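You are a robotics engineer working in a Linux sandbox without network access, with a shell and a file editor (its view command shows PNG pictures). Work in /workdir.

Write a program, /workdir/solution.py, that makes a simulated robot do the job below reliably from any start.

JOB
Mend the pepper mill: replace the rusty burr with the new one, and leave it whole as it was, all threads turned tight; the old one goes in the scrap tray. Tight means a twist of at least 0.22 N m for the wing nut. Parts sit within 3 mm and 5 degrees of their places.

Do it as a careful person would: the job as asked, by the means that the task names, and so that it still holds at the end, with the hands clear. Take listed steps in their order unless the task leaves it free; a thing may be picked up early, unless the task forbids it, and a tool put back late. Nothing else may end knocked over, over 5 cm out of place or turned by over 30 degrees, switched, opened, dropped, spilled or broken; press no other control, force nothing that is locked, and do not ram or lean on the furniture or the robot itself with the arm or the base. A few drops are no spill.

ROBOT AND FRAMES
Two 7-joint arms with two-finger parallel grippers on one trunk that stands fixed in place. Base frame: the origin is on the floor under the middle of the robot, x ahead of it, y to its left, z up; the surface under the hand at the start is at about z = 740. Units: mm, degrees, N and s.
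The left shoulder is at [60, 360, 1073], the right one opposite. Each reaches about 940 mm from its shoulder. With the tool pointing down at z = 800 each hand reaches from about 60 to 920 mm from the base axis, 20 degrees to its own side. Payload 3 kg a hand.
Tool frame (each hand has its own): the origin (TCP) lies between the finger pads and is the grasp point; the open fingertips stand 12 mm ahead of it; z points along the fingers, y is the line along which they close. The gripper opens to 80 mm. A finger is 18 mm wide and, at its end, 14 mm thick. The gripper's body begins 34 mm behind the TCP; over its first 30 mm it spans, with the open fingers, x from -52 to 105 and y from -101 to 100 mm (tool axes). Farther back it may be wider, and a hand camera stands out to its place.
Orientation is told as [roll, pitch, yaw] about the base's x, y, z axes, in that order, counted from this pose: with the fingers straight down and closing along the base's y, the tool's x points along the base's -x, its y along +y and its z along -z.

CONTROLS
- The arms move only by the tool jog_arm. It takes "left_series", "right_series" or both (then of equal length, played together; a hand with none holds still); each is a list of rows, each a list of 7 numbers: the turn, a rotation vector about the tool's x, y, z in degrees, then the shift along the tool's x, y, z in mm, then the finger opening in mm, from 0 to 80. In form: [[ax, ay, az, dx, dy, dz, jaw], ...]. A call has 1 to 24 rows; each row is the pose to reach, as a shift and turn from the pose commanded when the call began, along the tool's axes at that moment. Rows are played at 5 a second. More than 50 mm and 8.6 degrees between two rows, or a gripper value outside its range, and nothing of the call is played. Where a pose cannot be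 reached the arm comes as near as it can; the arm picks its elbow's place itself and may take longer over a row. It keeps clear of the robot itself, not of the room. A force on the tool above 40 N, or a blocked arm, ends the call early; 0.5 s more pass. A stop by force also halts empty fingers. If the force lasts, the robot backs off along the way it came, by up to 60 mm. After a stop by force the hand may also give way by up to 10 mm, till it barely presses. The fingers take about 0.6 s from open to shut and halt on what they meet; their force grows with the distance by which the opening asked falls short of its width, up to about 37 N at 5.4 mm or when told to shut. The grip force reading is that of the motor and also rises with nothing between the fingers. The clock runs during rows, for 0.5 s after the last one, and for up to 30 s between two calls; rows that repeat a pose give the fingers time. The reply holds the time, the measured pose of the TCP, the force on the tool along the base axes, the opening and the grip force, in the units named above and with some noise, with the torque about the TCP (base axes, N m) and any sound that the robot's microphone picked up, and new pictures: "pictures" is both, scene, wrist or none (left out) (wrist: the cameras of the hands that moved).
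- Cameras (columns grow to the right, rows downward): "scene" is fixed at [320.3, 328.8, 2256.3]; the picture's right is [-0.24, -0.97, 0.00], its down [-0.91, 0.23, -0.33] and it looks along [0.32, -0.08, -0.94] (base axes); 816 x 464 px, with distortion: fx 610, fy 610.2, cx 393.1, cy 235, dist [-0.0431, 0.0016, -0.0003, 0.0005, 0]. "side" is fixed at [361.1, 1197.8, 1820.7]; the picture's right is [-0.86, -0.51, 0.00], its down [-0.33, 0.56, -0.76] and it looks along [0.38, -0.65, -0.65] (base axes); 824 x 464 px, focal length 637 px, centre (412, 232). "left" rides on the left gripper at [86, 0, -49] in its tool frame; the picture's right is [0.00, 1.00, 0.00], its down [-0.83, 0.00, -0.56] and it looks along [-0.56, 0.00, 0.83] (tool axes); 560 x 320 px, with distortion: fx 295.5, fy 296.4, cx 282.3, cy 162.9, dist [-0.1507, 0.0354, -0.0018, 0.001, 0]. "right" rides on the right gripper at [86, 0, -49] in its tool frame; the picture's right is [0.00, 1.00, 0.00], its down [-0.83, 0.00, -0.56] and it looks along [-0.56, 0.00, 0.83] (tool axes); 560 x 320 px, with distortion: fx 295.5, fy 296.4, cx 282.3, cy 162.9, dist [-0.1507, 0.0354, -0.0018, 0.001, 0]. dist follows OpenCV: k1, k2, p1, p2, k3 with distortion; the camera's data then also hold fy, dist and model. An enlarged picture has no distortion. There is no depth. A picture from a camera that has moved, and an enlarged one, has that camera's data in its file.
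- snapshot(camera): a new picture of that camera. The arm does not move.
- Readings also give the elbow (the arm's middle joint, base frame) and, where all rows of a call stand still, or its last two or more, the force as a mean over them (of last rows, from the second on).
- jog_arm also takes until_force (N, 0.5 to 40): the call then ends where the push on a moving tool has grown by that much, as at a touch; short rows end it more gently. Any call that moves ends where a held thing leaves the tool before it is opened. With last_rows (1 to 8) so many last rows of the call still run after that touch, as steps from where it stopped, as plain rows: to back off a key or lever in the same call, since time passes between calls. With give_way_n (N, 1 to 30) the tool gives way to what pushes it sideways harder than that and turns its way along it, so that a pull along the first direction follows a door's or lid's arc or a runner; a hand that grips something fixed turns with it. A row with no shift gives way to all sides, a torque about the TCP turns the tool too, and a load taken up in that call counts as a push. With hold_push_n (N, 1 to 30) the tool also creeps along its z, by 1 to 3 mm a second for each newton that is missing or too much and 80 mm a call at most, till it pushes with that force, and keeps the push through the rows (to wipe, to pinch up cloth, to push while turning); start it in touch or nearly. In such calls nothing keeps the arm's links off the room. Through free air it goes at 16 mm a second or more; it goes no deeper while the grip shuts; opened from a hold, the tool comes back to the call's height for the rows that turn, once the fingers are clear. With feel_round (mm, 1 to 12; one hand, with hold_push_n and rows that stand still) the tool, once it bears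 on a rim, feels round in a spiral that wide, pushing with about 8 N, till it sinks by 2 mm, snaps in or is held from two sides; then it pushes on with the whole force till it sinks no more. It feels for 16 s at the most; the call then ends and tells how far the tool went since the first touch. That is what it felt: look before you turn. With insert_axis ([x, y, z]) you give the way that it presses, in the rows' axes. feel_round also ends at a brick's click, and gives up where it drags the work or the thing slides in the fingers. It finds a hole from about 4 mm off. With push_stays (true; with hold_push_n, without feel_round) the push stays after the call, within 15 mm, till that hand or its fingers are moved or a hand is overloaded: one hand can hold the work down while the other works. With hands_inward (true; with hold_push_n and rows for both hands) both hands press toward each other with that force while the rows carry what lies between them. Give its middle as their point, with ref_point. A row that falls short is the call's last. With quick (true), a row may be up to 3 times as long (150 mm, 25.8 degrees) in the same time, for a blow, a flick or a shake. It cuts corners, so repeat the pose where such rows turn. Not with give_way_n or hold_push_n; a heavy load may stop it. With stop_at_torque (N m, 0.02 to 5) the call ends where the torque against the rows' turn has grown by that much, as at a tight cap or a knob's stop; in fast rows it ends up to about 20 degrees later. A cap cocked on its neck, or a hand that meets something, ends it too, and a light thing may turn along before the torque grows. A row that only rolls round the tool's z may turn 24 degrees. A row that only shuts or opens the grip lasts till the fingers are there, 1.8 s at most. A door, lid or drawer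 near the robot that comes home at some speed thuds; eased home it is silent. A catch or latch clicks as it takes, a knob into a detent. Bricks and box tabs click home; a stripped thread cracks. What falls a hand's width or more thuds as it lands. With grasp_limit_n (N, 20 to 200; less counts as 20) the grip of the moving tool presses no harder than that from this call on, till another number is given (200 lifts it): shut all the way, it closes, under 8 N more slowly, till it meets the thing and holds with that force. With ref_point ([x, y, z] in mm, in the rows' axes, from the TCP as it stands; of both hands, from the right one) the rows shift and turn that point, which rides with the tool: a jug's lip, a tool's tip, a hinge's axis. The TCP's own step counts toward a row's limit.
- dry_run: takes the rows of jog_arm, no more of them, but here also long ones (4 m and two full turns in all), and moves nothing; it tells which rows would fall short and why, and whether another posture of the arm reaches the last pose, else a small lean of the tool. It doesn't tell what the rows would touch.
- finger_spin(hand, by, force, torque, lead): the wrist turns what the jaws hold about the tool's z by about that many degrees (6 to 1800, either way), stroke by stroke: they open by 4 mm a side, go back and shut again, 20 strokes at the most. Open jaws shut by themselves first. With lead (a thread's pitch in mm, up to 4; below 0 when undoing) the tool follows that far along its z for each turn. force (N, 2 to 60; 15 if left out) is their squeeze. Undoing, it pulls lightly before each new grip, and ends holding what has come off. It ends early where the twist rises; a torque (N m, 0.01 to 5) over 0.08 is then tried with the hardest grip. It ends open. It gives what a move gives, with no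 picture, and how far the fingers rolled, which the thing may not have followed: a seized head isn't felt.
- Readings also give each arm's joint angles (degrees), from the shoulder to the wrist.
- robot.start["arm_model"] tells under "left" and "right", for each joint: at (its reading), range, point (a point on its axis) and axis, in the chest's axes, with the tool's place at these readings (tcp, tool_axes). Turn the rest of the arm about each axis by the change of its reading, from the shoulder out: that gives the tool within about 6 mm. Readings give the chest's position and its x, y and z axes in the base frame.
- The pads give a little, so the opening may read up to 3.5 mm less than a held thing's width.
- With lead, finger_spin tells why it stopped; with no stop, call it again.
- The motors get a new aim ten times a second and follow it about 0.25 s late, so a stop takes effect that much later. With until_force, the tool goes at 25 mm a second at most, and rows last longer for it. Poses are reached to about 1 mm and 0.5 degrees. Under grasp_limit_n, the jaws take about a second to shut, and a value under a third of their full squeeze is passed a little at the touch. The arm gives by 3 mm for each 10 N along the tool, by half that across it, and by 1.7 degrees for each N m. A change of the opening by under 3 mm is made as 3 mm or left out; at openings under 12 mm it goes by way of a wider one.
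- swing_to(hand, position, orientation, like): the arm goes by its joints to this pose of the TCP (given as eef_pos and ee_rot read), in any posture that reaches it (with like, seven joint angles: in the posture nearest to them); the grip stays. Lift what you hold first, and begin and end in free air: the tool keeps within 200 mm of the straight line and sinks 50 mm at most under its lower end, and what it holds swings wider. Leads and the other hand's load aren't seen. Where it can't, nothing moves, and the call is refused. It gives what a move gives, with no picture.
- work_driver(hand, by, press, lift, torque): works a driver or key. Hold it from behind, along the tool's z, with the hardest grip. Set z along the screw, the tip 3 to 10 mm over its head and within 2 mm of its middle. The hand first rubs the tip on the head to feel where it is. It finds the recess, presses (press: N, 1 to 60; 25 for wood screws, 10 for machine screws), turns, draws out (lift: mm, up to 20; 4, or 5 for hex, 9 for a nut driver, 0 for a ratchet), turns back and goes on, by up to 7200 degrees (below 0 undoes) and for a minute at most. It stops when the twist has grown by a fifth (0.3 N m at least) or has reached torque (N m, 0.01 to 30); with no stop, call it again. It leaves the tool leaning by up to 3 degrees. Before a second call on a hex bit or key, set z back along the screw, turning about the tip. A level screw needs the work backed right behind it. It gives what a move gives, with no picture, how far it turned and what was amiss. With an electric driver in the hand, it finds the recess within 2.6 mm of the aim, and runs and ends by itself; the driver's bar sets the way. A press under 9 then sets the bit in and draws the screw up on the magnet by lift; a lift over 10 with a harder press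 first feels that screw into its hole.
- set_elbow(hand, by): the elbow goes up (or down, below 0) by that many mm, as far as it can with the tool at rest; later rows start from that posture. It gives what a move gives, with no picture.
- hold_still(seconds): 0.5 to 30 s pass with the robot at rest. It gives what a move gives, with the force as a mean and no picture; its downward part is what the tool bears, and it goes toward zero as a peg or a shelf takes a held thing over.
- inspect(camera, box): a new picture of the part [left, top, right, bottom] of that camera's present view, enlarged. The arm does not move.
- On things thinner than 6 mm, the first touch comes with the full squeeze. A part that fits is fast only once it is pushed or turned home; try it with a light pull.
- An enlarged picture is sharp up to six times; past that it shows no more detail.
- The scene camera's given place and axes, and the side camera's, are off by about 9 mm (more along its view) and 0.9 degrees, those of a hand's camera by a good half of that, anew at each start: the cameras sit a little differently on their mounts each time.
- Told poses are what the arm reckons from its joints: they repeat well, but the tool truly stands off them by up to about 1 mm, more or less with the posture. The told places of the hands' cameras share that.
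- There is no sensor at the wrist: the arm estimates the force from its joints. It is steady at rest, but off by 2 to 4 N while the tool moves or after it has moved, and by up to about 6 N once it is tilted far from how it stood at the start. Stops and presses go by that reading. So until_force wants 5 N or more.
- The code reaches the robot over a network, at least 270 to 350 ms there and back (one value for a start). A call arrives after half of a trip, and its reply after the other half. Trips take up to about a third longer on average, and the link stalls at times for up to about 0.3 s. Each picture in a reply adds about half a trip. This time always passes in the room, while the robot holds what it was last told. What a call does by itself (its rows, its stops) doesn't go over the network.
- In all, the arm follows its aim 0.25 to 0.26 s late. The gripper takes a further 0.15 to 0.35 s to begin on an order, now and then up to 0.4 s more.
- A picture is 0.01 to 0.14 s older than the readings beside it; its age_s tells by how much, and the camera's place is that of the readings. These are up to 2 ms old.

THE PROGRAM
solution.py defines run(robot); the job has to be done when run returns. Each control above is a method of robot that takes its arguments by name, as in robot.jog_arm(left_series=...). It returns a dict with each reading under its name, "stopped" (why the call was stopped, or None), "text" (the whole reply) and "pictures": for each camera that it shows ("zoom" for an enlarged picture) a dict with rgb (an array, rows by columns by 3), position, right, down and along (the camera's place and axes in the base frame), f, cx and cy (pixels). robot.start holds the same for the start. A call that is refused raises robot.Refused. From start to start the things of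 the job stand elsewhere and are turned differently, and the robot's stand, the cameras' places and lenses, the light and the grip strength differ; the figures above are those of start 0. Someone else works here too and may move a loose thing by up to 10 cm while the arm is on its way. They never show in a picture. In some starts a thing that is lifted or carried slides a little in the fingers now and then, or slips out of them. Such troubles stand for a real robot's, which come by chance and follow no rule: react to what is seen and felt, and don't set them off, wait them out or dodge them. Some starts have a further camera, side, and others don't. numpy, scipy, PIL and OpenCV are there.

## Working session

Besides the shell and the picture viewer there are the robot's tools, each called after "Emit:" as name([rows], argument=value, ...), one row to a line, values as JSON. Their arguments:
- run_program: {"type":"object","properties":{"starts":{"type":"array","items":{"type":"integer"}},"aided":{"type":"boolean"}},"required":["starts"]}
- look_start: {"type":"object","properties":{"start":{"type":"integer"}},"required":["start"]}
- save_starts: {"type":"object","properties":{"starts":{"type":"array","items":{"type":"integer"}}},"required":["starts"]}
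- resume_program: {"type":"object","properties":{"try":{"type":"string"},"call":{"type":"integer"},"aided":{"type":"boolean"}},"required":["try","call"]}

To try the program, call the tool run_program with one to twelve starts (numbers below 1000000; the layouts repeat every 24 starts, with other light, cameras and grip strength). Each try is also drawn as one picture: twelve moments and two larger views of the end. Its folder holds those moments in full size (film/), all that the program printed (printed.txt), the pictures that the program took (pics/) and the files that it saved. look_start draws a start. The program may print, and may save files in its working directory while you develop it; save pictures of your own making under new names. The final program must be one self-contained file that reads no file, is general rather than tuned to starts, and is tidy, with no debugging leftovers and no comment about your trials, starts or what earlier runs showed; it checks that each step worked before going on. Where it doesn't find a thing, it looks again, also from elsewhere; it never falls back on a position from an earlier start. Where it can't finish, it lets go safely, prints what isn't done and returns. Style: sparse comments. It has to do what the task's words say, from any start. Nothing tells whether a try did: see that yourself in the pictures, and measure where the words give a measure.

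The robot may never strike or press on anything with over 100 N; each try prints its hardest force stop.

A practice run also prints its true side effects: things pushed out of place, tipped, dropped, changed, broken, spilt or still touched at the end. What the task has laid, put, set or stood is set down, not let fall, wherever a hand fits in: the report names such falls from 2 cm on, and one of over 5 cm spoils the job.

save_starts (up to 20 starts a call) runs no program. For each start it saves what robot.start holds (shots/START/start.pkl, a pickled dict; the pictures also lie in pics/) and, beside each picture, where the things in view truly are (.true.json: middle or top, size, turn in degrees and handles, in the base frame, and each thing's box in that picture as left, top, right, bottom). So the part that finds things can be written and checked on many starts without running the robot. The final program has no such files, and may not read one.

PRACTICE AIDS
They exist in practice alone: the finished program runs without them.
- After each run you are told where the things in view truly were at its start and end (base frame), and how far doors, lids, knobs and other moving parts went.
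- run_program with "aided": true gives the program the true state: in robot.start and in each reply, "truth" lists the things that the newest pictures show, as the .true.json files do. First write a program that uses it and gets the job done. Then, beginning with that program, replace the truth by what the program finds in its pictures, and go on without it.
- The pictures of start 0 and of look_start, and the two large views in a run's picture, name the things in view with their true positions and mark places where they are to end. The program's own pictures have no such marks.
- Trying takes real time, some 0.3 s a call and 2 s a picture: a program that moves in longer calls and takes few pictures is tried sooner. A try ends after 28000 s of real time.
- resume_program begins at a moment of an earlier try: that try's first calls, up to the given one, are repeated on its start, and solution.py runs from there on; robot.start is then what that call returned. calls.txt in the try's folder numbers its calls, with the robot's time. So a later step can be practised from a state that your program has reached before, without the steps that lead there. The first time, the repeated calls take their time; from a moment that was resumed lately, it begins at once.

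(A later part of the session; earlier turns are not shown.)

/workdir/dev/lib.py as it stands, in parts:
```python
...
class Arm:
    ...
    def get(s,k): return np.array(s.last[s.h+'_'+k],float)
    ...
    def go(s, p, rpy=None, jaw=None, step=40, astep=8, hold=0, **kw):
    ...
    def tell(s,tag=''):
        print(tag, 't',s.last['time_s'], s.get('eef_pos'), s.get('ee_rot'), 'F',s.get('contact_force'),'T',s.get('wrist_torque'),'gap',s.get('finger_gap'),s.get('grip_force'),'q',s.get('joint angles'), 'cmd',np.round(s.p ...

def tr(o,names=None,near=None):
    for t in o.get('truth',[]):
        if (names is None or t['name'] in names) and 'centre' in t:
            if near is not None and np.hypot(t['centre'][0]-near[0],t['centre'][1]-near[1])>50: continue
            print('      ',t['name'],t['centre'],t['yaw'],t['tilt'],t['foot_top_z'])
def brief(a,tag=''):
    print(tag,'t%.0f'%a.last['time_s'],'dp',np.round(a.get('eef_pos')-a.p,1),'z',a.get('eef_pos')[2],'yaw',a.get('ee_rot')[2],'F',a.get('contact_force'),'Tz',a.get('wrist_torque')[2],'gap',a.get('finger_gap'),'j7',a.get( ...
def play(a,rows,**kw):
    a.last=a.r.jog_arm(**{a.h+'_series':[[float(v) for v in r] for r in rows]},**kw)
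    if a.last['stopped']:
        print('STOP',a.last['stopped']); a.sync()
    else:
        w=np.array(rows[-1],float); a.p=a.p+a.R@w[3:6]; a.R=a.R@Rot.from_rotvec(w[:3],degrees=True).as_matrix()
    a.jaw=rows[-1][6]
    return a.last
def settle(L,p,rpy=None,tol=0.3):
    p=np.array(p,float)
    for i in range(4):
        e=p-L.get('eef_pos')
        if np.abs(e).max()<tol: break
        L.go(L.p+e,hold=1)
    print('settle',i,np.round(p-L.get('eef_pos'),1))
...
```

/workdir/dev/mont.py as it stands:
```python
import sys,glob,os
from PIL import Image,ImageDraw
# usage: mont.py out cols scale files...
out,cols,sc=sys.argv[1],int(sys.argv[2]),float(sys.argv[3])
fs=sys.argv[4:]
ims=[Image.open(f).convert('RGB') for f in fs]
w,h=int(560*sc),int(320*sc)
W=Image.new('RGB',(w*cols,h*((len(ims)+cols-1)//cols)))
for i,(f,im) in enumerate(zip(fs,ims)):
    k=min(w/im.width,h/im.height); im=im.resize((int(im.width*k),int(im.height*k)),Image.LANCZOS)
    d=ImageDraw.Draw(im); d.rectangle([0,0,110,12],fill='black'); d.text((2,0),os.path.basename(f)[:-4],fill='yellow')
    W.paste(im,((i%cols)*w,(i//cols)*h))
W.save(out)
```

```bash
cd /workdir; d=$(ls -d runs/* | tail -1); echo $d; cut -c1-200 $d/printed.txt | head -30; ls $d/pics/*.png | xargs -n1 basename | tr '\n' ' '; tail -1 $d/calls.txt
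```

```text
runs/013_start0
 t 372.3 [6.3960e+02 2.0000e-01 1.0208e+03] [  0.2 -29.9   4.8] F [ 0.6 -1.8 -1.4] T [ 0.35 -0.13 -0.01] gap 35.9 0.2 q [ 22.3  16.8  10.8 112.5 -35.7  28.4  55.4] cmd [ 640.    0. 1020.]
 t 374.4 [739.5 115.2 959.7] [  0.  -59.8   5.1] F [-0.9 -1.3 -2.5] T [ 0.3  -0.4   0.08] gap 35.9 0.1 q [ 44.6  45.6 -12.8  79.9 -83.5  20.9 107.7] cmd [740. 115. 960.]
 t 379.6 [760.  116.7 864.8] [  0.  -59.8   5.1] F [-0.7 -0.6 -3.1] T [ 0.3  -0.54  0.05] gap 35.9 0.1 q [ 43.7  59.5 -14.4  68.8 -87.2  19.3 114.7] cmd [760. 117. 865.]
settle 3 [ 0.3 -0.6  0.2]
 t 387.4 [797.7 120.6 855.8] [  0.  -59.8   5.1] F [-0.5 -2.3 -4.5] T [ 0.46 -0.68  0.12] gap 35.9 0.2 q [ 38.4  68.2 -10.   55.2 -79.4  20.3 102.9] cmd [797.9 120.5 856.1]
grip t 389.2 [797.9 120.2 856. ] [ -0.1 -59.8   5.2] F [-0.2 -2.4 -4.4] T [ 0.51 -0.69  0.12] gap 11.5 36.5 q [ 38.4  68.1 -10.   55.2 -79.5  20.2 102.9] cmd [797.9 120.5 856.1]
       rusty burr [800.0, 121.0, 891.0] -90.0 0 [823.0, 959.0]
 t 392.9 [798.4 120.7 885.9] [  0.  -59.8   5.1] F [-1.6 -0.8 -6. ] T [ 0.16 -0.43  0.02] gap 11.5 36.6 q [ 38.3  64.3  -9.3  58.1 -78.2  20.5 100.5] cmd [797.9 120.5 886.1]
       rusty burr [762.0, 110.0, 1005.0] -90.0 0 [937.0, 1073.0]
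 t 395.9 [760.3 109.5 999.8] [  0.  -59.8   5.1] F [-1.3 -0.3 -5.7] T [ 0.38 -0.59 -0.04] gap 11.5 37.5 q [ 40.7  44.4  -9.4  77.1 -77.9  21.4  98.3] cmd [ 760.  110. 1000.]
 t 398.5 [ 739.8 -193.8  999.1] [  0.  -45.2   0.1] F [-0.2 -1.  -4.5] T [ 0.34 -0.4  -0.03] gap 11.5 37.1 q [ 18.5  21.5 -10.9 113.  -67.2   3.3  75.8] cmd [ 740. -195. 1000.]
       rusty burr [765.0, -195.0, 981.0] -93.0 60 [929.0, 1033.0]
 t 400.9 [ 759.6 -194.7  979.8] [ 0.1 -0.1  0. ] F [-0.9 -1.3 -2. ] T [ 0.16 -0.18 -0.05] gap 11.5 36.7 q [ -3.7  37.4  22.6  80.8 -14.9  64.7  21.1] cmd [ 760. -195.  980.]
 t 404.2 [ 780.6 -195.3  949.8] [ 0.  15.1 89.8] F [-0.6  0.4 -0.5] T [-0.15 -0.11  0.09] gap 11.5 37.3 q [ -1.   48.2  27.4  67.9 -35.5  75.9 -59.4] cmd [ 780. -195.  950.]
       rusty burr [795.0, -195.0, 898.0] 90.0 93 [873.0, 922.0]
 t 407.7 [ 799.6 -195.1  899.6] [ 1.000e-01  3.290e+01 -1.799e+02] F [-0.5  0.1 -4.2] T [ 0.13 -0.37  0.05] gap 11.5 36.9 q [ -16.3   45.    32.1   94.7  -68.5   24.3 -119.7] cmd [ 800. -195.  900.]
       rusty burr [825.0, -195.0, 788.0] 90.0 93 [764.0, 812.0]
 t 409.5 [ 829.8 -195.1  789.9] [ 1.00e-01  3.29e+01 -1.80e+02] F [-1.8  0.4 -3.3] T [ 0.15 -0.36 -0.2 ] gap 11.5 36.9 q [ -10.4   61.4   26.2   80.1  -75.2   21.3 -116.5] cmd [ 830. -195.  790.]
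STOP stopped in row 18 (right hand): the force on the tool changed by as much as was asked; the commanded pose now lies on the row's line, as far along as the tool got
       rusty burr [825.0, -195.0, 759.0] 90.0 94 [734.0, 785.0]
 t 414.1 [ 830.3 -194.9  761.5] [   0.    33.4 -179.9] F [ 0.   0.2 -2.9] T [ 0.06 -0.26 -0.04] gap 11.5 36.9 q [  -8.6   64.9   23.8   77.2  -77.2   19.3 -114.2] cmd [ 830.3 -194.9  761.5]
       rusty burr [825.0, -200.0, 757.0] 91.0 97 [722.0, 791.0]
 t 433.1 [683.5 -57.8 852. ] [  0.1 -45.1 -34.1] F [-1.5  0.5 -1.8] T [ 0.04 -0.46  0.17] gap 40.0 0.0 q [ 36.7  46.3  -6.5 104.5 -16.  -16.4  17.4] cmd [682.8 -57.6 852. ]
settle 1 [-0.2  0.2 -0.1]
grip t 438.8 [716.3 -80.1 842. ] [  0.1 -45.1 -34. ] F [ 0.   0.1 -1. ] T [ 0.28 -0.49  0.15] gap 11.8 37.2 q [ 34.2  52.5  -3.5  93.4 -16.4 -11.5  16.6] cmd [715.4 -79.4 841.6]
       burr [716.0, -80.0, 843.0] -107.0 0 [775.0, 911.0]
       burr [800.0, 120.0, 887.0] -83.0 0 [819.0, 955.0]
settle 1 [0.3 0.1 0.3]
STOP stopped in row 14 (left hand): the force on the tool changed by as much as was asked; the commanded pose now lies on the row's line, as far along as the tool got
       burr [800.0, 120.0, 861.0] -83.0 0 [793.0, 929.0]
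190_left.png 193_right.png 194_right.png 201_right.png 201_scene.png 202_right.png 203_right.png 205_right.png 207_right.png 208_right.png 209_right.png 212_right.png 215_left.png 216_zoom.png 218_left.png 222_left.png 223_left.png 226_left.png 228_left.png 231_left.png 232_left.png 242_left.png 244_left.png 245_left.png 249_left.png 250_left.png 255_left.png 259_left.png 261_left.png 263_left.png 265_left.png 275_left.png 280_left.png 230 556.5 s jog_arm
```

```bash
cd /workdir; d=runs/013_start0; tail -14 $d/calls.txt; ls $d/film; python3 dev/mont.py /tmp/a.png 3 1 $d/pics/{194_right,207_right,209_right,216_zoom,228_left,231_left,259_left,265_left,275_left}.png
```

```text
217 533.7 s jog_arm
218 535.0 s jog_arm
219 536.3 s jog_arm
220 537.5 s jog_arm
221 538.8 s jog_arm
222 540.6 s jog_arm
223 542.9 s jog_arm
224 546.2 s jog_arm
225 547.6 s jog_arm
226 549.0 s jog_arm
227 550.3 s jog_arm
228 551.5 s jog_arm
229 552.7 s jog_arm
230 556.5 s jog_arm
00_363s.png
01_384s.png
02_389s.png
03_389s.png
04_414s.png
05_437s.png
06_462s.png
07_490s.png
08_517s.png
09_517s.png
10_546s.png
11_557s.png
```

View /tmp/a.png

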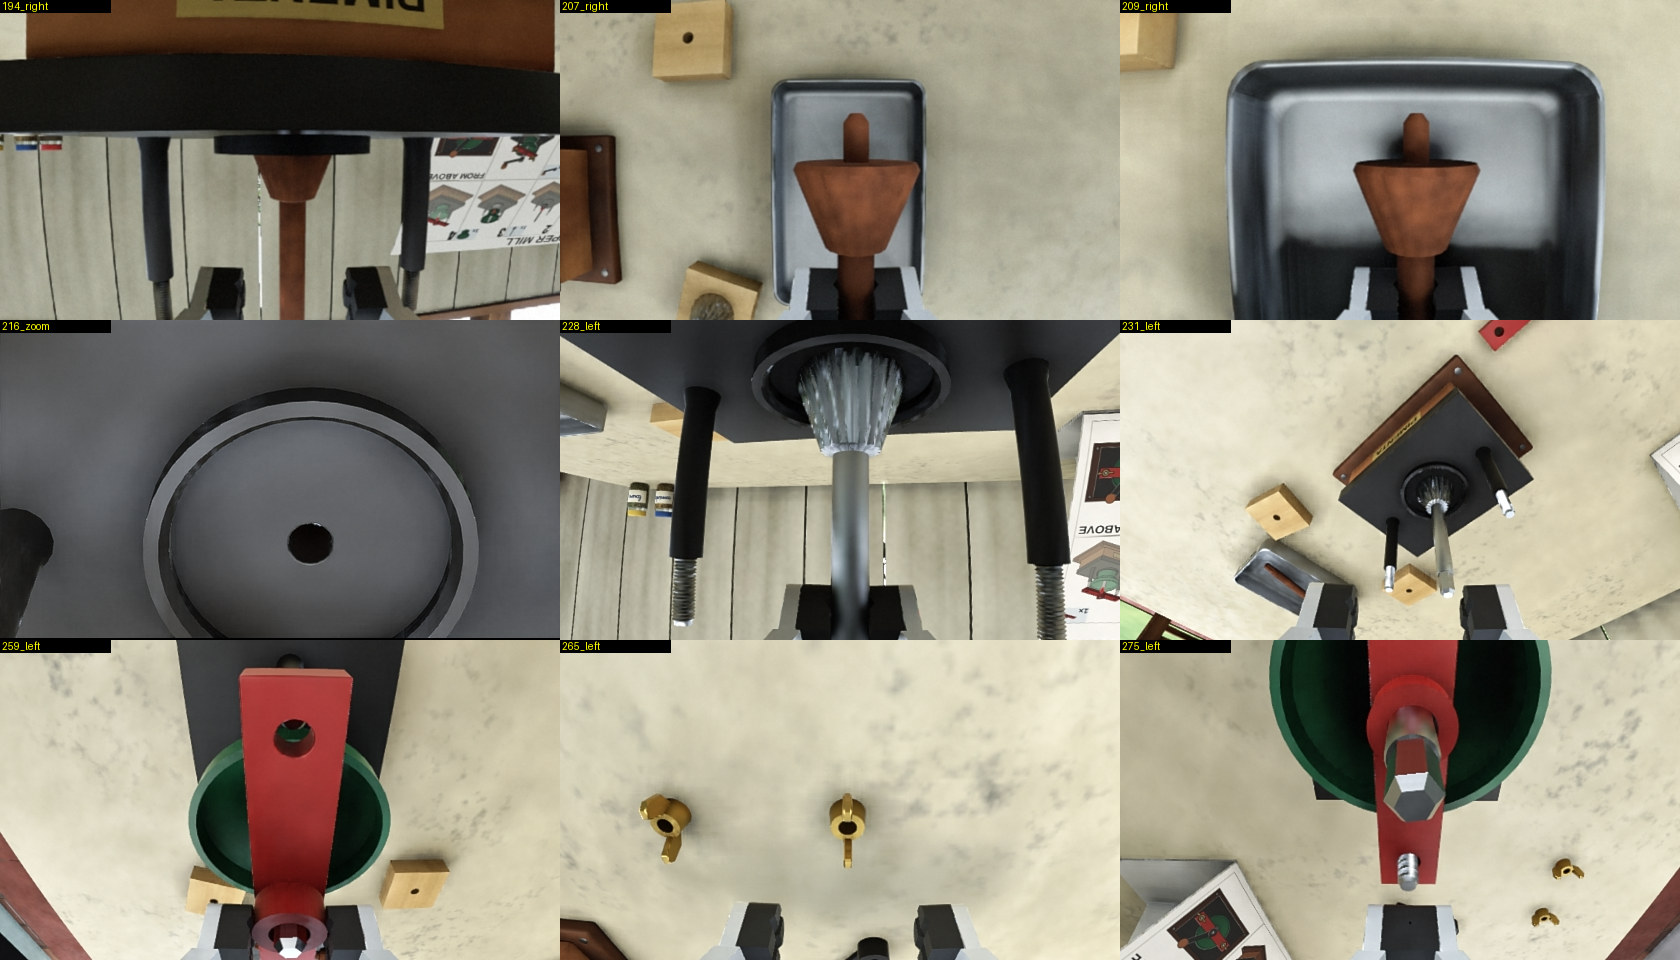

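```bash
cd /workdir
cat dev/lib.py > solution.py; cat >> solution.py <<'E'

def run(robot):
    L=Arm(robot,'left'); R=Arm(robot,'right'); L.jaw=0
    L.tell('gripped')
    for k in range(8):
        o=L.go(L.p+[0,0,5],hold=0,pictures='wrist'); brief(L,'lift'); tr(o,['wing nut'],[620,420])
    o=L.go([620,420,965],step=20,pictures='wrist'); brief(L,'lift'); tr(o,['wing nut'],[620,420])
E
```

```text
(no output)
```

Emit:
resume_program(try="013_start0", call=222, aided=true)

```text
start 0: the program ran to its end; ended at 553 s after 9 calls; force stops 0; side effects: mill nut0 is still touched; picture: runs/014_start0/film.png
truly, at the start (base frame, mm): burr middle [716.0, -80.0, 813.0], turned -107.0 degrees; green hopper middle [800.0, 120.0, 840.0], turned -90.0 degrees; red bridge middle [800.0, 120.0, 883.0], turned -90.0 degrees; crank middle [833.0, 101.0, 927.0], turned -30.0 degrees; wing nut middle [800.0, 180.0, 892.0], turned -90.0 degrees; wing nut middle [800.0, 60.0, 892.0], turned -90.0 degrees; rusty burr middle [800.0, 120.0, 861.0], turned -90.0 degrees; scrap tray top [820.0, -195.0, 744.0], turned -90.0 degrees; spindle block middle [716.0, -80.0, 750.0], turned -107.0 degrees; scrap tray middle [820.0, -195.0, 754.0], turned -90.0 degrees
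truly, at the end (base frame, mm): burr middle [800.0, 120.0, 861.0], turned -83.0 degrees; green hopper middle [800.0, 119.0, 840.0], turned -90.0 degrees; red bridge middle [800.0, 120.0, 883.0], turned -90.0 degrees; crank middle [774.0, 421.0, 757.0], turned -30.0 degrees; wing nut middle [619.0, 420.0, 961.0], turned 1.0 degrees; wing nut middle [620.0, 331.0, 750.0], turned 1.0 degrees; rusty burr middle [825.0, -200.0, 757.0], turned 91.0 degrees; scrap tray top [820.0, -195.0, 744.0], turned -90.0 degrees; scrap tray middle [820.0, -195.0, 754.0], turned -90.0 degrees; spindle block middle [716.0, -80.0, 750.0], turned -107.0 degrees
gripped t 540.6 [619.5 419.8 754.9] [-0.2  0.  -0.1] F [ 0.2  0.5 -0.4] T [-0.06 -0.03  0.09] gap 15.9 37.5 q [ -7.6  35.2   1.3 121.9  -1.4  22.9  -5.3] cmd [619.5 419.8 754.9]
lift t542 dp [0.3 0.  0.4] z 760.3 yaw -0.1 F [ 0.8  0.3 -1.7] Tz 0.06 gap 15.9 j7 -5.4
       wing nut [619.0, 420.0, 756.0] 1.0 1 [745.0, 767.0]
lift t543 dp [0.3 0.1 0.4] z 765.3 yaw -0.1 F [ 0.5 -0.3 -1.5] Tz -0.13 gap 15.9 j7 -5.4
       wing nut [619.0, 420.0, 761.0] 1.0 1 [750.0, 772.0]
lift t544 dp [ 0.3  0.3 -0.1] z 769.8 yaw -0.1 F [ 0.6  0.3 -2.6] Tz -0.06 gap 15.9 j7 -5.4
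       wing nut [619.0, 420.0, 766.0] 1.0 1 [755.0, 776.0]
lift t545 dp [0.  0.2 0.4] z 775.3 yaw -0.1 F [-0.5  0.  -2.3] Tz -0.09 gap 15.9 j7 -5.4
       wing nut [619.0, 420.0, 771.0] 1.0 1 [760.0, 782.0]
lift t546 dp [-0.1  0.3  0.6] z 780.5 yaw -0.1 F [ 0.6 -0.1 -0.9] Tz -0.02 gap 15.9 j7 -5.5
       wing nut [619.0, 420.0, 776.0] 1.0 1 [766.0, 787.0]
lift t548 dp [-0.1  0.3  0.1] z 785.0 yaw -0.1 F [ 0.6 -0.5 -0.6] Tz -0.19 gap 15.9 j7 -5.5
       wing nut [619.0, 420.0, 781.0] 1.0 1 [770.0, 792.0]
lift t549 dp [0.2 0.4 0.7] z 790.6 yaw -0.1 F [ 1.2  0.2 -1.7] Tz -0.13 gap 15.9 j7 -5.5
       wing nut [619.0, 420.0, 786.0] 1.0 1 [776.0, 797.0]
lift t550 dp [0.  0.2 0.4] z 795.3 yaw -0.1 F [ 0.5  0.4 -2. ] Tz -0.04 gap 15.9 j7 -5.5
       wing nut [619.0, 420.0, 791.0] 1.0 1 [781.0, 802.0]
lift t553 dp [-0.5 -0.1  0. ] z 965.0 yaw -0.2 F [ 0.5 -0.5 -0.7] Tz -0.01 gap 15.9 j7 -6.2
       wing nut [619.0, 420.0, 961.0] 1.0 1 [950.0, 972.0]
```

```bash
cd /workdir; cat dev/lib.py > solution.py; cat >> solution.py <<'E'

def run(robot):
    L=Arm(robot,'left'); R=Arm(robot,'right'); L.jaw=0
    o=L.go([620,420,965],step=20,pictures='wrist'); brief(L,'lift'); tr(o,['wing nut'],[620,420]); print(o['text'][-600:])
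    for k in range(4):
        L.go([619.5,420,790],jaw=0 if L.get('finger_gap')>10 else 46); L.go([619.5,420,755.5],step=8,hold=1); L.go(L.p,jaw=46,hold=1); L.go(L.p,jaw=0,hold=2)
        o=L.go([620,420,965],step=20,pictures='wrist'); brief(L,'lift'); tr(o,['wing nut'],[620,420])
E
```

```text
(no output)
```

Emit:
resume_program(try="013_start0", call=222, aided=true)

```text
start 0: the program ran to its end; ended at 588 s after 21 calls; force stops 0; side effects: mill nut0 is still touched; picture: runs/015_start0/film.png
truly, at the start (base frame, mm): burr middle [716.0, -80.0, 813.0], turned -107.0 degrees; green hopper middle [800.0, 120.0, 840.0], turned -90.0 degrees; red bridge middle [800.0, 120.0, 883.0], turned -90.0 degrees; crank middle [833.0, 101.0, 927.0], turned -30.0 degrees; wing nut middle [800.0, 180.0, 892.0], turned -90.0 degrees; wing nut middle [800.0, 60.0, 892.0], turned -90.0 degrees; rusty burr middle [800.0, 120.0, 861.0], turned -90.0 degrees; scrap tray top [820.0, -195.0, 744.0], turned -90.0 degrees; spindle block middle [716.0, -80.0, 750.0], turned -107.0 degrees; scrap tray middle [820.0, -195.0, 754.0], turned -90.0 degrees
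truly, at the end (base frame, mm): burr middle [800.0, 120.0, 861.0], turned -83.0 degrees; green hopper middle [800.0, 119.0, 840.0], turned -90.0 degrees; red bridge middle [800.0, 120.0, 883.0], turned -90.0 degrees; crank middle [774.0, 421.0, 757.0], turned -30.0 degrees; wing nut middle [619.0, 420.0, 960.0], turned 4.0 degrees; wing nut middle [620.0, 331.0, 750.0], turned 1.0 degrees; rusty burr middle [825.0, -200.0, 757.0], turned 91.0 degrees; scrap tray top [820.0, -195.0, 744.0], turned -90.0 degrees; scrap tray middle [820.0, -195.0, 754.0], turned -90.0 degrees; spindle block middle [716.0, -80.0, 750.0], turned -107.0 degrees
lift t544 dp [-0.3  0.1  1. ] z 966.0 yaw -0.2 F [ 0.4 -0.6 -1.6] Tz -0.11 gap 15.9 j7 -6.2
       wing nut [619.0, 420.0, 962.0] 1.0 1 [951.0, 972.0]
eft_finger_gap: 15.9
left_grip_force: 37.1
left_joint angles: [-8.0, 9.8, 1.9, 122.5, -0.2, 47.8, -6.2]
left_elbow: [193.7, 376.0, 1369.8]
right_eef_pos: [571.8, -329.7, 1051.9]
right_ee_rot: [0.2, 0.5, 0.0]
right_contact_force: [-1.0, -0.9, 0.4]
right_wrist_torque: [0.12, -0.22, 0.0]
right_finger_gap: 35.5
right_grip_force: 0.1
right_joint angles: [-27.6, -5.2, 30.3, 126.7, 3.3, 58.4, 0.9]
right_elbow: [117.0, -343.0, 1394.1]
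left joints allow a turn about the tool's z of: [210.0, -130.0]
chest position: [0.2, 0.1, 1072.9]
chest axes: [[1.0, 0.0, -0.0001], [0.0, 1.0, 0.0], [0.0001, 0.0, 1.0]]
lift t554 dp [-0.4  0.1  0.3] z 965.3 yaw -0.2 F [-0.2  0.3 -1.1] Tz -0.06 gap 15.5 j7 -6.2
       wing nut [619.0, 420.0, 960.0] 4.0 0 [949.0, 970.0]
lift t565 dp [-0.4  0.1  0.2] z 965.2 yaw -0.2 F [ 0.6 -0.3 -0.9] Tz 0.09 gap 15.5 j7 -6.3
       wing nut [619.0, 420.0, 959.0] 4.0 0 [949.0, 970.0]
lift t576 dp [-0.6  0.1  0.3] z 965.3 yaw -0.2 F [ 0.2  0.4 -2. ] Tz -0.15 gap 15.5 j7 -6.3
       wing nut [619.0, 420.0, 959.0] 4.0 0 [949.0, 970.0]
lift t587 dp [-0.5  0.3  0.8] z 965.8 yaw -0.2 F [ 0.2 -1.  -2.8] Tz -0.02 gap 15.5 j7 -6.0
       wing nut [619.0, 420.0, 960.0] 4.0 0 [950.0, 971.0]
```

```bash
cd /workdir; tail -1 runs/015_start0/calls.txt; cat dev/lib.py > solution.py; cat >> solution.py <<'E'

def run(robot):
    L=Arm(robot,'left'); R=Arm(robot,'right'); L.jaw=0
    L.go([800,180,965],[0,0,90]); o=L.go([800,180,920],hold=1,pictures='wrist'); tr(o,['wing nut'],[800,180]); settle(L,[800,180,917])
    o=L.go(L.p+[0,0,-17],step=1,until_force=5,pictures='wrist');tr(o,['wing nut'],[800,180]); L.tell('nut')
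    for k in range(12):
        pre=1.0 if k==0 else 0
        rows=[[0,0,0,0,0,pre,0]]+[[0,0,22.5*i,0,0,pre+0.625*i/8,0] for i in range(1,9)]
        o=play(L,rows,pictures='wrist' if k in (0,1,2,10,11) else 'none'); brief(L,'do%d'%k); tr(o,['wing nut'],[800,180]) if k in (0,1,2,10,11) else 0
        if k in(0,1,2):
            z0=L.get('eef_pos')[2]; o=play(L,[[0,0,0,0,0,-4,0]]*2); dz=L.get('eef_pos')[2]-z0; print('    pull',round(dz,1),L.get('contact_force')); play(L,[[0,0,0,0,0,4,0]])
        rows=[[0,0,0,0,0,0,46]]+[[0,0,-22.5*i,0,0,0,46] for i in range(1,9)]
        play(L,rows)
    play(L,[[0,0,0,0,0,0,0]]*3)
E
```

```text
243 587.3 s jog_arm
```

Emit:
resume_program(try="015_start0", call=243, aided=true)

```text
start 0: the program ran to its end; ended at 686 s after 38 calls; force stops 0; side effects: mill nut0 is still touched; picture: runs/016_start0/film.png
truly, at the start (base frame, mm): burr middle [716.0, -80.0, 813.0], turned -107.0 degrees; green hopper middle [800.0, 120.0, 840.0], turned -90.0 degrees; red bridge middle [800.0, 120.0, 883.0], turned -90.0 degrees; crank middle [833.0, 101.0, 927.0], turned -30.0 degrees; wing nut middle [800.0, 180.0, 892.0], turned -90.0 degrees; wing nut middle [800.0, 60.0, 892.0], turned -90.0 degrees; rusty burr middle [800.0, 120.0, 861.0], turned -90.0 degrees; scrap tray top [820.0, -195.0, 744.0], turned -90.0 degrees; spindle block middle [716.0, -80.0, 750.0], turned -107.0 degrees; scrap tray middle [820.0, -195.0, 754.0], turned -90.0 degrees
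truly, at the end (base frame, mm): burr middle [800.0, 120.0, 861.0], turned -83.0 degrees; green hopper middle [800.0, 119.0, 840.0], turned -90.0 degrees; red bridge middle [800.0, 120.0, 883.0], turned -90.0 degrees; crank middle [774.0, 421.0, 757.0], turned -30.0 degrees; wing nut middle [800.0, 180.0, 892.0], turned 93.0 degrees; wing nut middle [620.0, 331.0, 750.0], turned 1.0 degrees; rusty burr middle [825.0, -200.0, 757.0], turned 91.0 degrees; scrap tray top [820.0, -195.0, 744.0], turned -90.0 degrees; spindle block middle [716.0, -80.0, 750.0], turned -107.0 degrees; spindle block middle [950.0, -60.0, 750.0], turned -90.0 degrees; scrap tray middle [820.0, -195.0, 754.0], turned -90.0 degrees
       wing nut [801.0, 180.0, 914.0] 92.0 0 [904.0, 925.0]
settle 3 [ 0.4  0.3 -0.5]
STOP stopped in row 14 (left hand): the force on the tool changed by as much as was asked; the commanded pose now lies on the row's line, as far along as the tool got
       wing nut [800.0, 180.0, 900.0] 92.0 0 [889.0, 910.0]
nut t 601.3 [799.5 180.3 905.8] [-0.1  0.1 90.1] F [1.9 0.9 0.4] T [-0.08  0.15  0.07] gap 15.5 37.1 q [ 16.4  49.5  -4.2  67.9   3.7  62.5 102.1] cmd [799.5 180.3 905.8]
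do0 t604 dp [ 0.1 -1.1  0.9] z 905.1 yaw -90.4 F [4.5 0.7 2.1] Tz 0.12 gap 15.5 j7 -67.4
       wing nut [800.0, 180.0, 899.0] -89.0 0 [889.0, 910.0]
    pull 0.0 [ 2.7  0.9 -5.3]
do1 t613 dp [ 0.3 -0.1  0.2] z 903.8 yaw -90.1 F [-0.4 -0.1  0.2] Tz 0.05 gap 15.5 j7 -67.5
       wing nut [800.0, 180.0, 899.0] 92.0 0 [888.0, 909.0]
    pull 0.0 [ 0.3 -0.7 -6.7]
do2 t622 dp [ 0.3 -0.1 -0. ] z 902.9 yaw -89.9 F [0.9 0.9 0. ] Tz 0.04 gap 15.5 j7 -66.7
       wing nut [800.0, 180.0, 898.0] -88.0 0 [888.0, 909.0]
    pull 0.0 [ 1.7  0.5 -9.4]
do3 t630 dp [ 0.3 -0.2  0.6] z 902.9 yaw -90.1 F [0.9 0.5 1.7] Tz -0.02 gap 15.5 j7 -67.2
do4 t636 dp [ 0.2 -0.3  0.1] z 901.8 yaw -90.1 F [ 1.   0.1 -0.1] Tz -0.01 gap 15.5 j7 -66.7
do5 t643 dp [ 0.1 -0.4  0.1] z 901.2 yaw -90.0 F [-0.5  0.6 -1.2] Tz 0.18 gap 15.5 j7 -66.7
do6 t649 dp [ 0.1 -0.6  0.5] z 900.9 yaw -89.9 F [ 0.5 -0.5 -0.3] Tz 0.16 gap 15.5 j7 -66.9
do7 t656 dp [ 0.2 -0.6  0.7] z 900.5 yaw -90.0 F [ 0.6  0.9 -0.6] Tz 0.11 gap 15.5 j7 -67.2
do8 t662 dp [ 0.4 -0.2  1. ] z 900.2 yaw -90.0 F [-0.5  0.   0.9] Tz -0.03 gap 15.5 j7 -66.4
do9 t668 dp [ 0.3 -1.   0.5] z 899.1 yaw -90.0 F [0.7 0.4 0.6] Tz 0.09 gap 15.5 j7 -66.7
do10 t674 dp [ 0.2 -0.7  0.7] z 898.6 yaw -90.0 F [0.2 1.  1.8] Tz 0.2 gap 15.5 j7 -67.0
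       wing nut [800.0, 180.0, 893.0] -87.0 0 [883.0, 904.0]
do11 t681 dp [ 0.3 -0.8  0.8] z 898.1 yaw -90.2 F [1.5 0.9 0.2] Tz 0.04 gap 15.5 j7 -66.8
       wing nut [800.0, 180.0, 892.0] 93.0 0 [882.0, 903.0]
```

```bash
cd /workdir; tail -1 runs/016_start0/calls.txt; cat dev/lib.py > solution.py; cat >> solution.py <<'E'

def run(robot):
    L=Arm(robot,'left'); R=Arm(robot,'right'); L.jaw=0
    for k in range(26):
        o=play(L,[[0,0,10,0,0,0.035,0]]*4,pictures='wrist')
        n=[t for t in o['truth'] if t['name']=='wing nut' and t['centre'][1]>150 and t['centre'][2]>850]
        print(k,'yaw',L.get('ee_rot')[2],'Tz',L.get('wrist_torque')[2],'gap',L.get('finger_gap'),n[0]['yaw'] if n else None, o['text'].split('chest axes')[1][55:].strip())
E
```

```text
281 685.9 s jog_arm
```

Emit:
resume_program(try="016_start0", call=281, aided=true)

```text
start 0: the program ran to its end; ended at 733 s after 26 calls; force stops 0; side effects: mill nut0 is still touched; picture: runs/017_start0/film.png
truly, at the start (base frame, mm): burr middle [716.0, -80.0, 813.0], turned -107.0 degrees; green hopper middle [800.0, 120.0, 840.0], turned -90.0 degrees; red bridge middle [800.0, 120.0, 883.0], turned -90.0 degrees; crank middle [833.0, 101.0, 927.0], turned -30.0 degrees; wing nut middle [800.0, 180.0, 892.0], turned -90.0 degrees; wing nut middle [800.0, 60.0, 892.0], turned -90.0 degrees; rusty burr middle [800.0, 120.0, 861.0], turned -90.0 degrees; scrap tray top [820.0, -195.0, 744.0], turned -90.0 degrees; spindle block middle [716.0, -80.0, 750.0], turned -107.0 degrees; scrap tray middle [820.0, -195.0, 754.0], turned -90.0 degrees
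truly, at the end (base frame, mm): burr middle [800.0, 120.0, 861.0], turned -83.0 degrees; green hopper middle [800.0, 119.0, 841.0], turned -90.0 degrees; red bridge middle [799.0, 121.0, 884.0], turned -90.0 degrees; crank middle [774.0, 421.0, 757.0], turned -30.0 degrees; wing nut middle [800.0, 180.0, 892.0], turned -112.0 degrees; wing nut middle [620.0, 331.0, 750.0], turned 1.0 degrees; rusty burr middle [825.0, -200.0, 757.0], turned 91.0 degrees; scrap tray top [820.0, -195.0, 744.0], turned -90.0 degrees; spindle block middle [716.0, -80.0, 750.0], turned -107.0 degrees; spindle block middle [950.0, -60.0, 750.0], turned -90.0 degrees; scrap tray middle [820.0, -195.0, 754.0], turned -90.0 degrees
0 yaw 80.1 Tz 0.03 gap 15.5 83.0 
1 yaw 70.3 Tz 0.06 gap 15.5 73.0 
2 yaw 60.0 Tz -0.03 gap 15.5 63.0 
3 yaw 50.2 Tz -0.03 gap 15.5 53.0 
4 yaw 40.2 Tz 0.02 gap 15.5 43.0 
5 yaw 30.2 Tz 0.05 gap 15.5 33.0 
6 yaw 20.2 Tz 0.22 gap 15.5 23.0 1.0]]
7 yaw 9.8 Tz 0.18 gap 15.5 13.0 1.0]]
8 yaw -0.1 Tz 0.05 gap 15.5 3.0 1.0]]
9 yaw -10.1 Tz 0.14 gap 15.5 -6.0 1.0]]
10 yaw -19.9 Tz 0.16 gap 15.5 -16.0 
11 yaw -30.2 Tz 0.14 gap 15.5 -25.0 1.0]]
12 yaw -40.0 Tz -0.12 gap 15.5 -34.0 1.0]]
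13 yaw -49.9 Tz -0.08 gap 15.2 -42.0 
14 yaw -60.1 Tz 0.07 gap 14.4 -42.0 1.0]]
15 yaw -69.7 Tz 0.2 gap 14.4 -49.0 
16 yaw -79.8 Tz 0.05 gap 14.4 -58.0 1.0]]
17 yaw -90.0 Tz -0.04 gap 14.4 -68.0 1.0]]
18 yaw -99.8 Tz -0.18 gap 14.4 -78.0 1.0]]
19 yaw -109.7 Tz 0.24 gap 14.4 -88.0 1.0]]
20 yaw -119.6 Tz 0.15 gap 14.4 -98.0 1.0]]
21 yaw -129.9 Tz 0.13 gap 14.4 -107.0 1.0]]
22 yaw -139.5 Tz 0.37 gap 14.4 -111.0 1.0]]
23 yaw -147.1 Tz 1.33 gap 16.3 -111.0 1.0]]
24 yaw -156.2 Tz 1.98 gap 21.5 -111.0 1.0]]
25 yaw -164.0 Tz 3.14 gap 27.0 -112.0 1.0]]
```

```bash
cd /workdir; cat dev/lib.py > solution.py; cat >> solution.py <<'E'

def run(robot):
    L=Arm(robot,'left'); R=Arm(robot,'right'); L.jaw=0
    base=set(robot.start)
    def say(tag,o):
        n=[t for t in o.get('truth',[]) if t['name']=='wing nut' and t['centre'][1]>150 and t['centre'][2]>850]
        print(tag,'yaw',L.get('ee_rot')[2],'Tz',L.get('wrist_torque')[2],'gap',L.get('finger_gap'),n[0]['yaw'] if n else None,{k:o[k] for k in o if k not in base and 'allow' not in k and k not in('truth','pictures')})
    o=play(L,[[0,0,22.5*i,0,0,0.08*i,0] for i in range(1,9)],stop_at_torque=0.4,pictures='wrist'); say('fast',o)
    for tq in (0.3,0.5):
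        o=play(L,[[0,0,3*i,0,0,0.01*i,0] for i in range(1,25)],stop_at_torque=tq,pictures='wrist'); say('slow',o)
        o=play(L,[[0,0,0,0,0,0,0]]*4); say('rest',o)
        for k in range(3):
            o=play(L,[[0,0,1,0,0,0,0]]*3); say('more',o)
        o=play(L,[[0,0,0,0,0,0,30]]*3,pictures='wrist'); say('open',o)
        o=play(L,[[0,0,-12,0,0,0,30],[0,0,-24,0,0,0,30]]); say('back',o)
        o=play(L,[[0,0,0,0,0,0,0]]*3,pictures='wrist'); say('shut',o)
        for k in range(8):
            o=play(L,[[0,0,-(1 if k<4 else 6),0,0,0,0]]*3,pictures='wrist'); say('undo',o)
E
```

```text
(no output)
```

Emit:
resume_program(try="016_start0", call=281, aided=true)

```text
start 0: the program ran to its end; ended at 749 s after 33 calls; force stops 0; side effects: mill nut0 is still touched; picture: runs/018_start0/film.png
truly, at the start (base frame, mm): burr middle [716.0, -80.0, 813.0], turned -107.0 degrees; green hopper middle [800.0, 120.0, 840.0], turned -90.0 degrees; red bridge middle [800.0, 120.0, 883.0], turned -90.0 degrees; crank middle [833.0, 101.0, 927.0], turned -30.0 degrees; wing nut middle [800.0, 180.0, 892.0], turned -90.0 degrees; wing nut middle [800.0, 60.0, 892.0], turned -90.0 degrees; rusty burr middle [800.0, 120.0, 861.0], turned -90.0 degrees; scrap tray top [820.0, -195.0, 744.0], turned -90.0 degrees; spindle block middle [716.0, -80.0, 750.0], turned -107.0 degrees; scrap tray middle [820.0, -195.0, 754.0], turned -90.0 degrees
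truly, at the end (base frame, mm): green hopper middle [800.0, 119.0, 841.0], turned -90.0 degrees; red bridge middle [800.0, 121.0, 884.0], turned -90.0 degrees; crank middle [774.0, 421.0, 757.0], turned -30.0 degrees; wing nut middle [800.0, 180.0, 892.0], turned -81.0 degrees; wing nut middle [620.0, 331.0, 750.0], turned 1.0 degrees; rusty burr middle [825.0, -200.0, 757.0], turned 91.0 degrees; scrap tray top [820.0, -195.0, 744.0], turned -90.0 degrees; spindle block middle [716.0, -80.0, 750.0], turned -107.0 degrees; spindle block middle [950.0, -60.0, 750.0], turned -90.0 degrees; scrap tray middle [820.0, -195.0, 754.0], turned -90.0 degrees
STOP stopped in row 8 (left hand): the torque grew by the amount asked; the commanded pose is now the measured one
fast yaw -69.4 Tz 0.04 gap 14.4 -47.0 {'stopped in row 8 (left hand)': 'the torque grew by the amount asked; the commanded pose is now the measured one'}
STOP stopped in row 13 (left hand): the torque grew by the amount asked; the commanded pose is now the measured one
slow yaw -104.6 Tz 0.06 gap 14.4 -81.0 {'stopped in row 13 (left hand)': 'the torque grew by the amount asked; the commanded pose is now the measured one'}
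rest yaw -104.5 Tz 0.07 gap 14.4 -81.0 {}
more yaw -105.5 Tz 0.18 gap 14.4 -82.0 {}
more yaw -106.4 Tz 0.17 gap 14.4 -83.0 {}
more yaw -107.3 Tz 0.14 gap 14.4 -84.0 {}
open yaw -107.4 Tz 0.12 gap 30.3 -84.0 {}
back yaw -83.4 Tz -0.03 gap 30.3 -84.0 {}
shut yaw -83.7 Tz -0.01 gap 15.2 -84.0 {}
undo yaw -82.7 Tz 0.01 gap 15.2 -83.0 {}
undo yaw -81.7 Tz -0.09 gap 15.2 -82.0 {}
undo yaw -80.8 Tz -0.01 gap 15.2 -81.0 {}
undo yaw -79.8 Tz -0.03 gap 15.2 -80.0 {}
undo yaw -73.5 Tz 0.16 gap 15.2 -74.0 {}
undo yaw -67.7 Tz -0.03 gap 15.2 -68.0 {}
undo yaw -61.6 Tz 0.15 gap 15.2 -62.0 {}
undo yaw -55.5 Tz 0.04 gap 15.2 -56.0 {}
slow yaw -127.4 Tz -0.01 gap 14.4 -108.0 {}
rest yaw -127.4 Tz -0.08 gap 14.4 -108.0 {}
more yaw -128.6 Tz 0.02 gap 14.1 -108.0 {}
more yaw -129.5 Tz 0.1 gap 14.1 -108.0 {}
more yaw -130.3 Tz 0.17 gap 14.1 -108.0 {}
open yaw -130.8 Tz 0.11 gap 30.3 -108.0 {}
back yaw -106.3 Tz -0.03 gap 30.3 -108.0 {}
shut yaw -106.6 Tz -0.01 gap 15.2 -108.0 {}
undo yaw -105.6 Tz -0.05 gap 15.2 -108.0 {}
undo yaw -104.7 Tz -0.11 gap 15.2 -107.0 {}
undo yaw -103.8 Tz 0.02 gap 15.2 -106.0 {}
undo yaw -102.8 Tz -0.1 gap 15.2 -105.0 {}
undo yaw -96.8 Tz 0.17 gap 15.2 -99.0 {}
undo yaw -90.6 Tz -0.01 gap 15.2 -93.0 {}
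undo yaw -84.7 Tz -0.04 gap 15.2 -87.0 {}
undo yaw -78.7 Tz -0.02 gap 15.2 -81.0 {}
```

```bash
cd /workdir; cat dev/lib.py > solution.py; cat >> solution.py <<'E'

def run(robot):
    L=Arm(robot,'left'); R=Arm(robot,'right'); L.jaw=0
    base=set(robot.start)
    def say(tag,o):
        n=[t for t in o.get('truth',[]) if t['name']=='wing nut' and t['centre'][1]>150 and t['centre'][2]>850]
        print(tag,'yaw',L.get('ee_rot')[2],'Tz',L.get('wrist_torque')[2],'gap',L.get('finger_gap'),n[0]['yaw'] if n else None,[k for k in o if k not in base and 'allow' not in k and k not in('truth','pictures')])
    o=play(L,[[0,0,22.5*i,0,0,0.08*i,0] for i in range(1,9)],pictures='wrist'); say('fast',o)
    for k in range(20):
        o=play(L,[[0,0,10 if k<3 else 3,0,0,0,0]]*3,pictures='wrist'); say('more',o)
        if L.get('wrist_torque')[2]<-9 or abs(L.get('wrist_torque')[2])>0.65: break
    o=play(L,[[0,0,0,0,0,0,50]]*3,pictures='wrist'); say('open',o)
    y=[t for t in o['truth'] if t['name']=='wing nut' and t['centre'][1]>150 and t['centre'][2]>850][0]['yaw']
    L.go(L.p,[0,0,y+90],jaw=50); 
    o=play(L,[[0,0,0,0,0,0,0]]*3,pictures='wrist'); say('shut on wing tips',o)
    for k in range(12):
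        o=play(L,[[0,0,-(1 if k<6 else 3),0,0,0,0]]*3,pictures='wrist'); say('undo',o)
    for k in range(16):
        o=play(L,[[0,0,3,0,0,0,0]]*3,pictures='wrist'); say('redo',o)
    o=play(L,[[0,0,0,0,0,0,50]]*3,pictures='wrist'); say('open',o)
    L.go(L.p,[0,0,y+0],jaw=50); 
    o=robot.finger_spin(hand='left',by=90,force=30,torque=0.4,lead=1.25); L.last=o; print(o['text'].split('chest axes')[1][55:]); o=robot.snapshot(camera='left'); say('spin',o)
E
```

```text
(no output)
```

Emit:
resume_program(try="016_start0", call=281, aided=true)

```text
start 0: the program ran to its end; ended at 781 s after 47 calls; force stops 0; side effects: none; picture: runs/019_start0/film.png
truly, at the start (base frame, mm): burr middle [716.0, -80.0, 813.0], turned -107.0 degrees; green hopper middle [800.0, 120.0, 840.0], turned -90.0 degrees; red bridge middle [800.0, 120.0, 883.0], turned -90.0 degrees; crank middle [833.0, 101.0, 927.0], turned -30.0 degrees; wing nut middle [800.0, 180.0, 892.0], turned -90.0 degrees; wing nut middle [800.0, 60.0, 892.0], turned -90.0 degrees; rusty burr middle [800.0, 120.0, 861.0], turned -90.0 degrees; scrap tray top [820.0, -195.0, 744.0], turned -90.0 degrees; spindle block middle [716.0, -80.0, 750.0], turned -107.0 degrees; scrap tray middle [820.0, -195.0, 754.0], turned -90.0 degrees
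truly, at the end (base frame, mm): burr middle [800.0, 120.0, 861.0], turned -83.0 degrees; green hopper middle [800.0, 119.0, 841.0], turned -90.0 degrees; red bridge middle [799.0, 121.0, 884.0], turned -90.0 degrees; crank middle [774.0, 421.0, 757.0], turned -30.0 degrees; wing nut middle [800.0, 180.0, 892.0], turned -108.0 degrees; wing nut middle [620.0, 331.0, 750.0], turned 1.0 degrees; rusty burr middle [825.0, -200.0, 757.0], turned 91.0 degrees; scrap tray top [820.0, -195.0, 744.0], turned -90.0 degrees; spindle block middle [716.0, -80.0, 750.0], turned -107.0 degrees; spindle block middle [950.0, -60.0, 750.0], turned -90.0 degrees; scrap tray middle [820.0, -195.0, 754.0], turned -90.0 degrees
fast yaw -89.3 Tz 0.31 gap 14.8 -59.0 []
more yaw -99.6 Tz 0.21 gap 14.8 -69.0 []
more yaw -109.5 Tz 0.02 gap 14.8 -79.0 []
more yaw -119.7 Tz 0.23 gap 14.8 -89.0 []
more yaw -122.6 Tz 0.1 gap 14.8 -92.0 []
more yaw -125.7 Tz 0.02 gap 14.8 -95.0 []
more yaw -128.7 Tz 0.09 gap 14.8 -98.0 []
more yaw -131.7 Tz 0.07 gap 14.8 -101.0 []
more yaw -134.7 Tz 0.02 gap 14.8 -104.0 []
more yaw -137.5 Tz -0.03 gap 14.8 -107.0 []
more yaw -140.0 Tz 0.59 gap 15.2 -108.0 []
more yaw -142.1 Tz 1.2 gap 15.5 -108.0 []
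open yaw -143.7 Tz 0.1 gap 50.3 -108.0 []
shut on wing tips yaw -18.2 Tz 0.08 gap 35.5 -108.0 []
undo yaw -17.3 Tz 0.07 gap 35.5 -107.0 []
undo yaw -16.3 Tz 0.05 gap 35.5 -106.0 []
undo yaw -15.4 Tz -0.01 gap 35.5 -105.0 []
undo yaw -14.2 Tz 0.0 gap 35.5 -104.0 []
undo yaw -13.3 Tz -0.02 gap 35.5 -103.0 []
undo yaw -12.3 Tz 0.02 gap 35.5 -102.0 []
undo yaw -9.4 Tz -0.04 gap 35.5 -99.0 []
undo yaw -6.3 Tz 0.03 gap 35.5 -96.0 []
undo yaw -3.3 Tz -0.06 gap 35.5 -93.0 []
undo yaw -0.4 Tz -0.16 gap 35.5 -90.0 []
undo yaw 2.8 Tz -0.03 gap 35.5 -87.0 []
undo yaw 5.7 Tz -0.08 gap 35.5 -84.0 []
redo yaw 3.1 Tz -0.05 gap 35.5 -87.0 []
redo yaw 0.0 Tz -0.06 gap 35.5 -90.0 []
redo yaw -2.9 Tz -0.02 gap 35.5 -93.0 []
redo yaw -5.9 Tz 0.05 gap 35.5 -96.0 []
redo yaw -8.9 Tz 0.02 gap 35.5 -99.0 []
redo yaw -11.8 Tz 0.07 gap 35.5 -102.0 []
redo yaw -14.8 Tz 0.19 gap 35.5 -105.0 []
redo yaw -17.9 Tz 0.21 gap 35.5 -108.0 []
redo yaw -20.2 Tz 0.61 gap 35.5 -108.0 []
redo yaw -23.5 Tz 0.62 gap 35.5 -108.0 []
redo yaw -26.4 Tz 0.39 gap 35.1 -108.0 []
redo yaw -29.5 Tz 0.36 gap 35.1 -108.0 []
redo yaw -32.8 Tz 0.46 gap 34.8 -108.0 []
redo yaw -35.7 Tz 0.33 gap 34.8 -108.0 []
redo yaw -39.2 Tz 0.23 gap 34.0 -108.0 []
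redo yaw -42.3 Tz 0.03 gap 33.7 -108.0 []
open yaw -42.4 Tz 0.11 gap 49.6 -108.0 []
ingers rolled: 59.0
strokes: 2
stopped: the twist at the wrist rose to the torque asked for
spin yaw -139.7 Tz 0.04 gap 26.3 -108.0 ['taken']
```

```bash
cd /workdir; d=$(ls -d runs/* | tail -1); echo $d; cut -c1-200 $d/printed.txt | head -12
```

```text
runs/019_start0
fast yaw -89.3 Tz 0.31 gap 14.8 -59.0 []
more yaw -99.6 Tz 0.21 gap 14.8 -69.0 []
more yaw -109.5 Tz 0.02 gap 14.8 -79.0 []
more yaw -119.7 Tz 0.23 gap 14.8 -89.0 []
more yaw -122.6 Tz 0.1 gap 14.8 -92.0 []
more yaw -125.7 Tz 0.02 gap 14.8 -95.0 []
more yaw -128.7 Tz 0.09 gap 14.8 -98.0 []
more yaw -131.7 Tz 0.07 gap 14.8 -101.0 []
more yaw -134.7 Tz 0.02 gap 14.8 -104.0 []
more yaw -137.5 Tz -0.03 gap 14.8 -107.0 []
more yaw -140.0 Tz 0.59 gap 15.2 -108.0 []
more yaw -142.1 Tz 1.2 gap 15.5 -108.0 []
```

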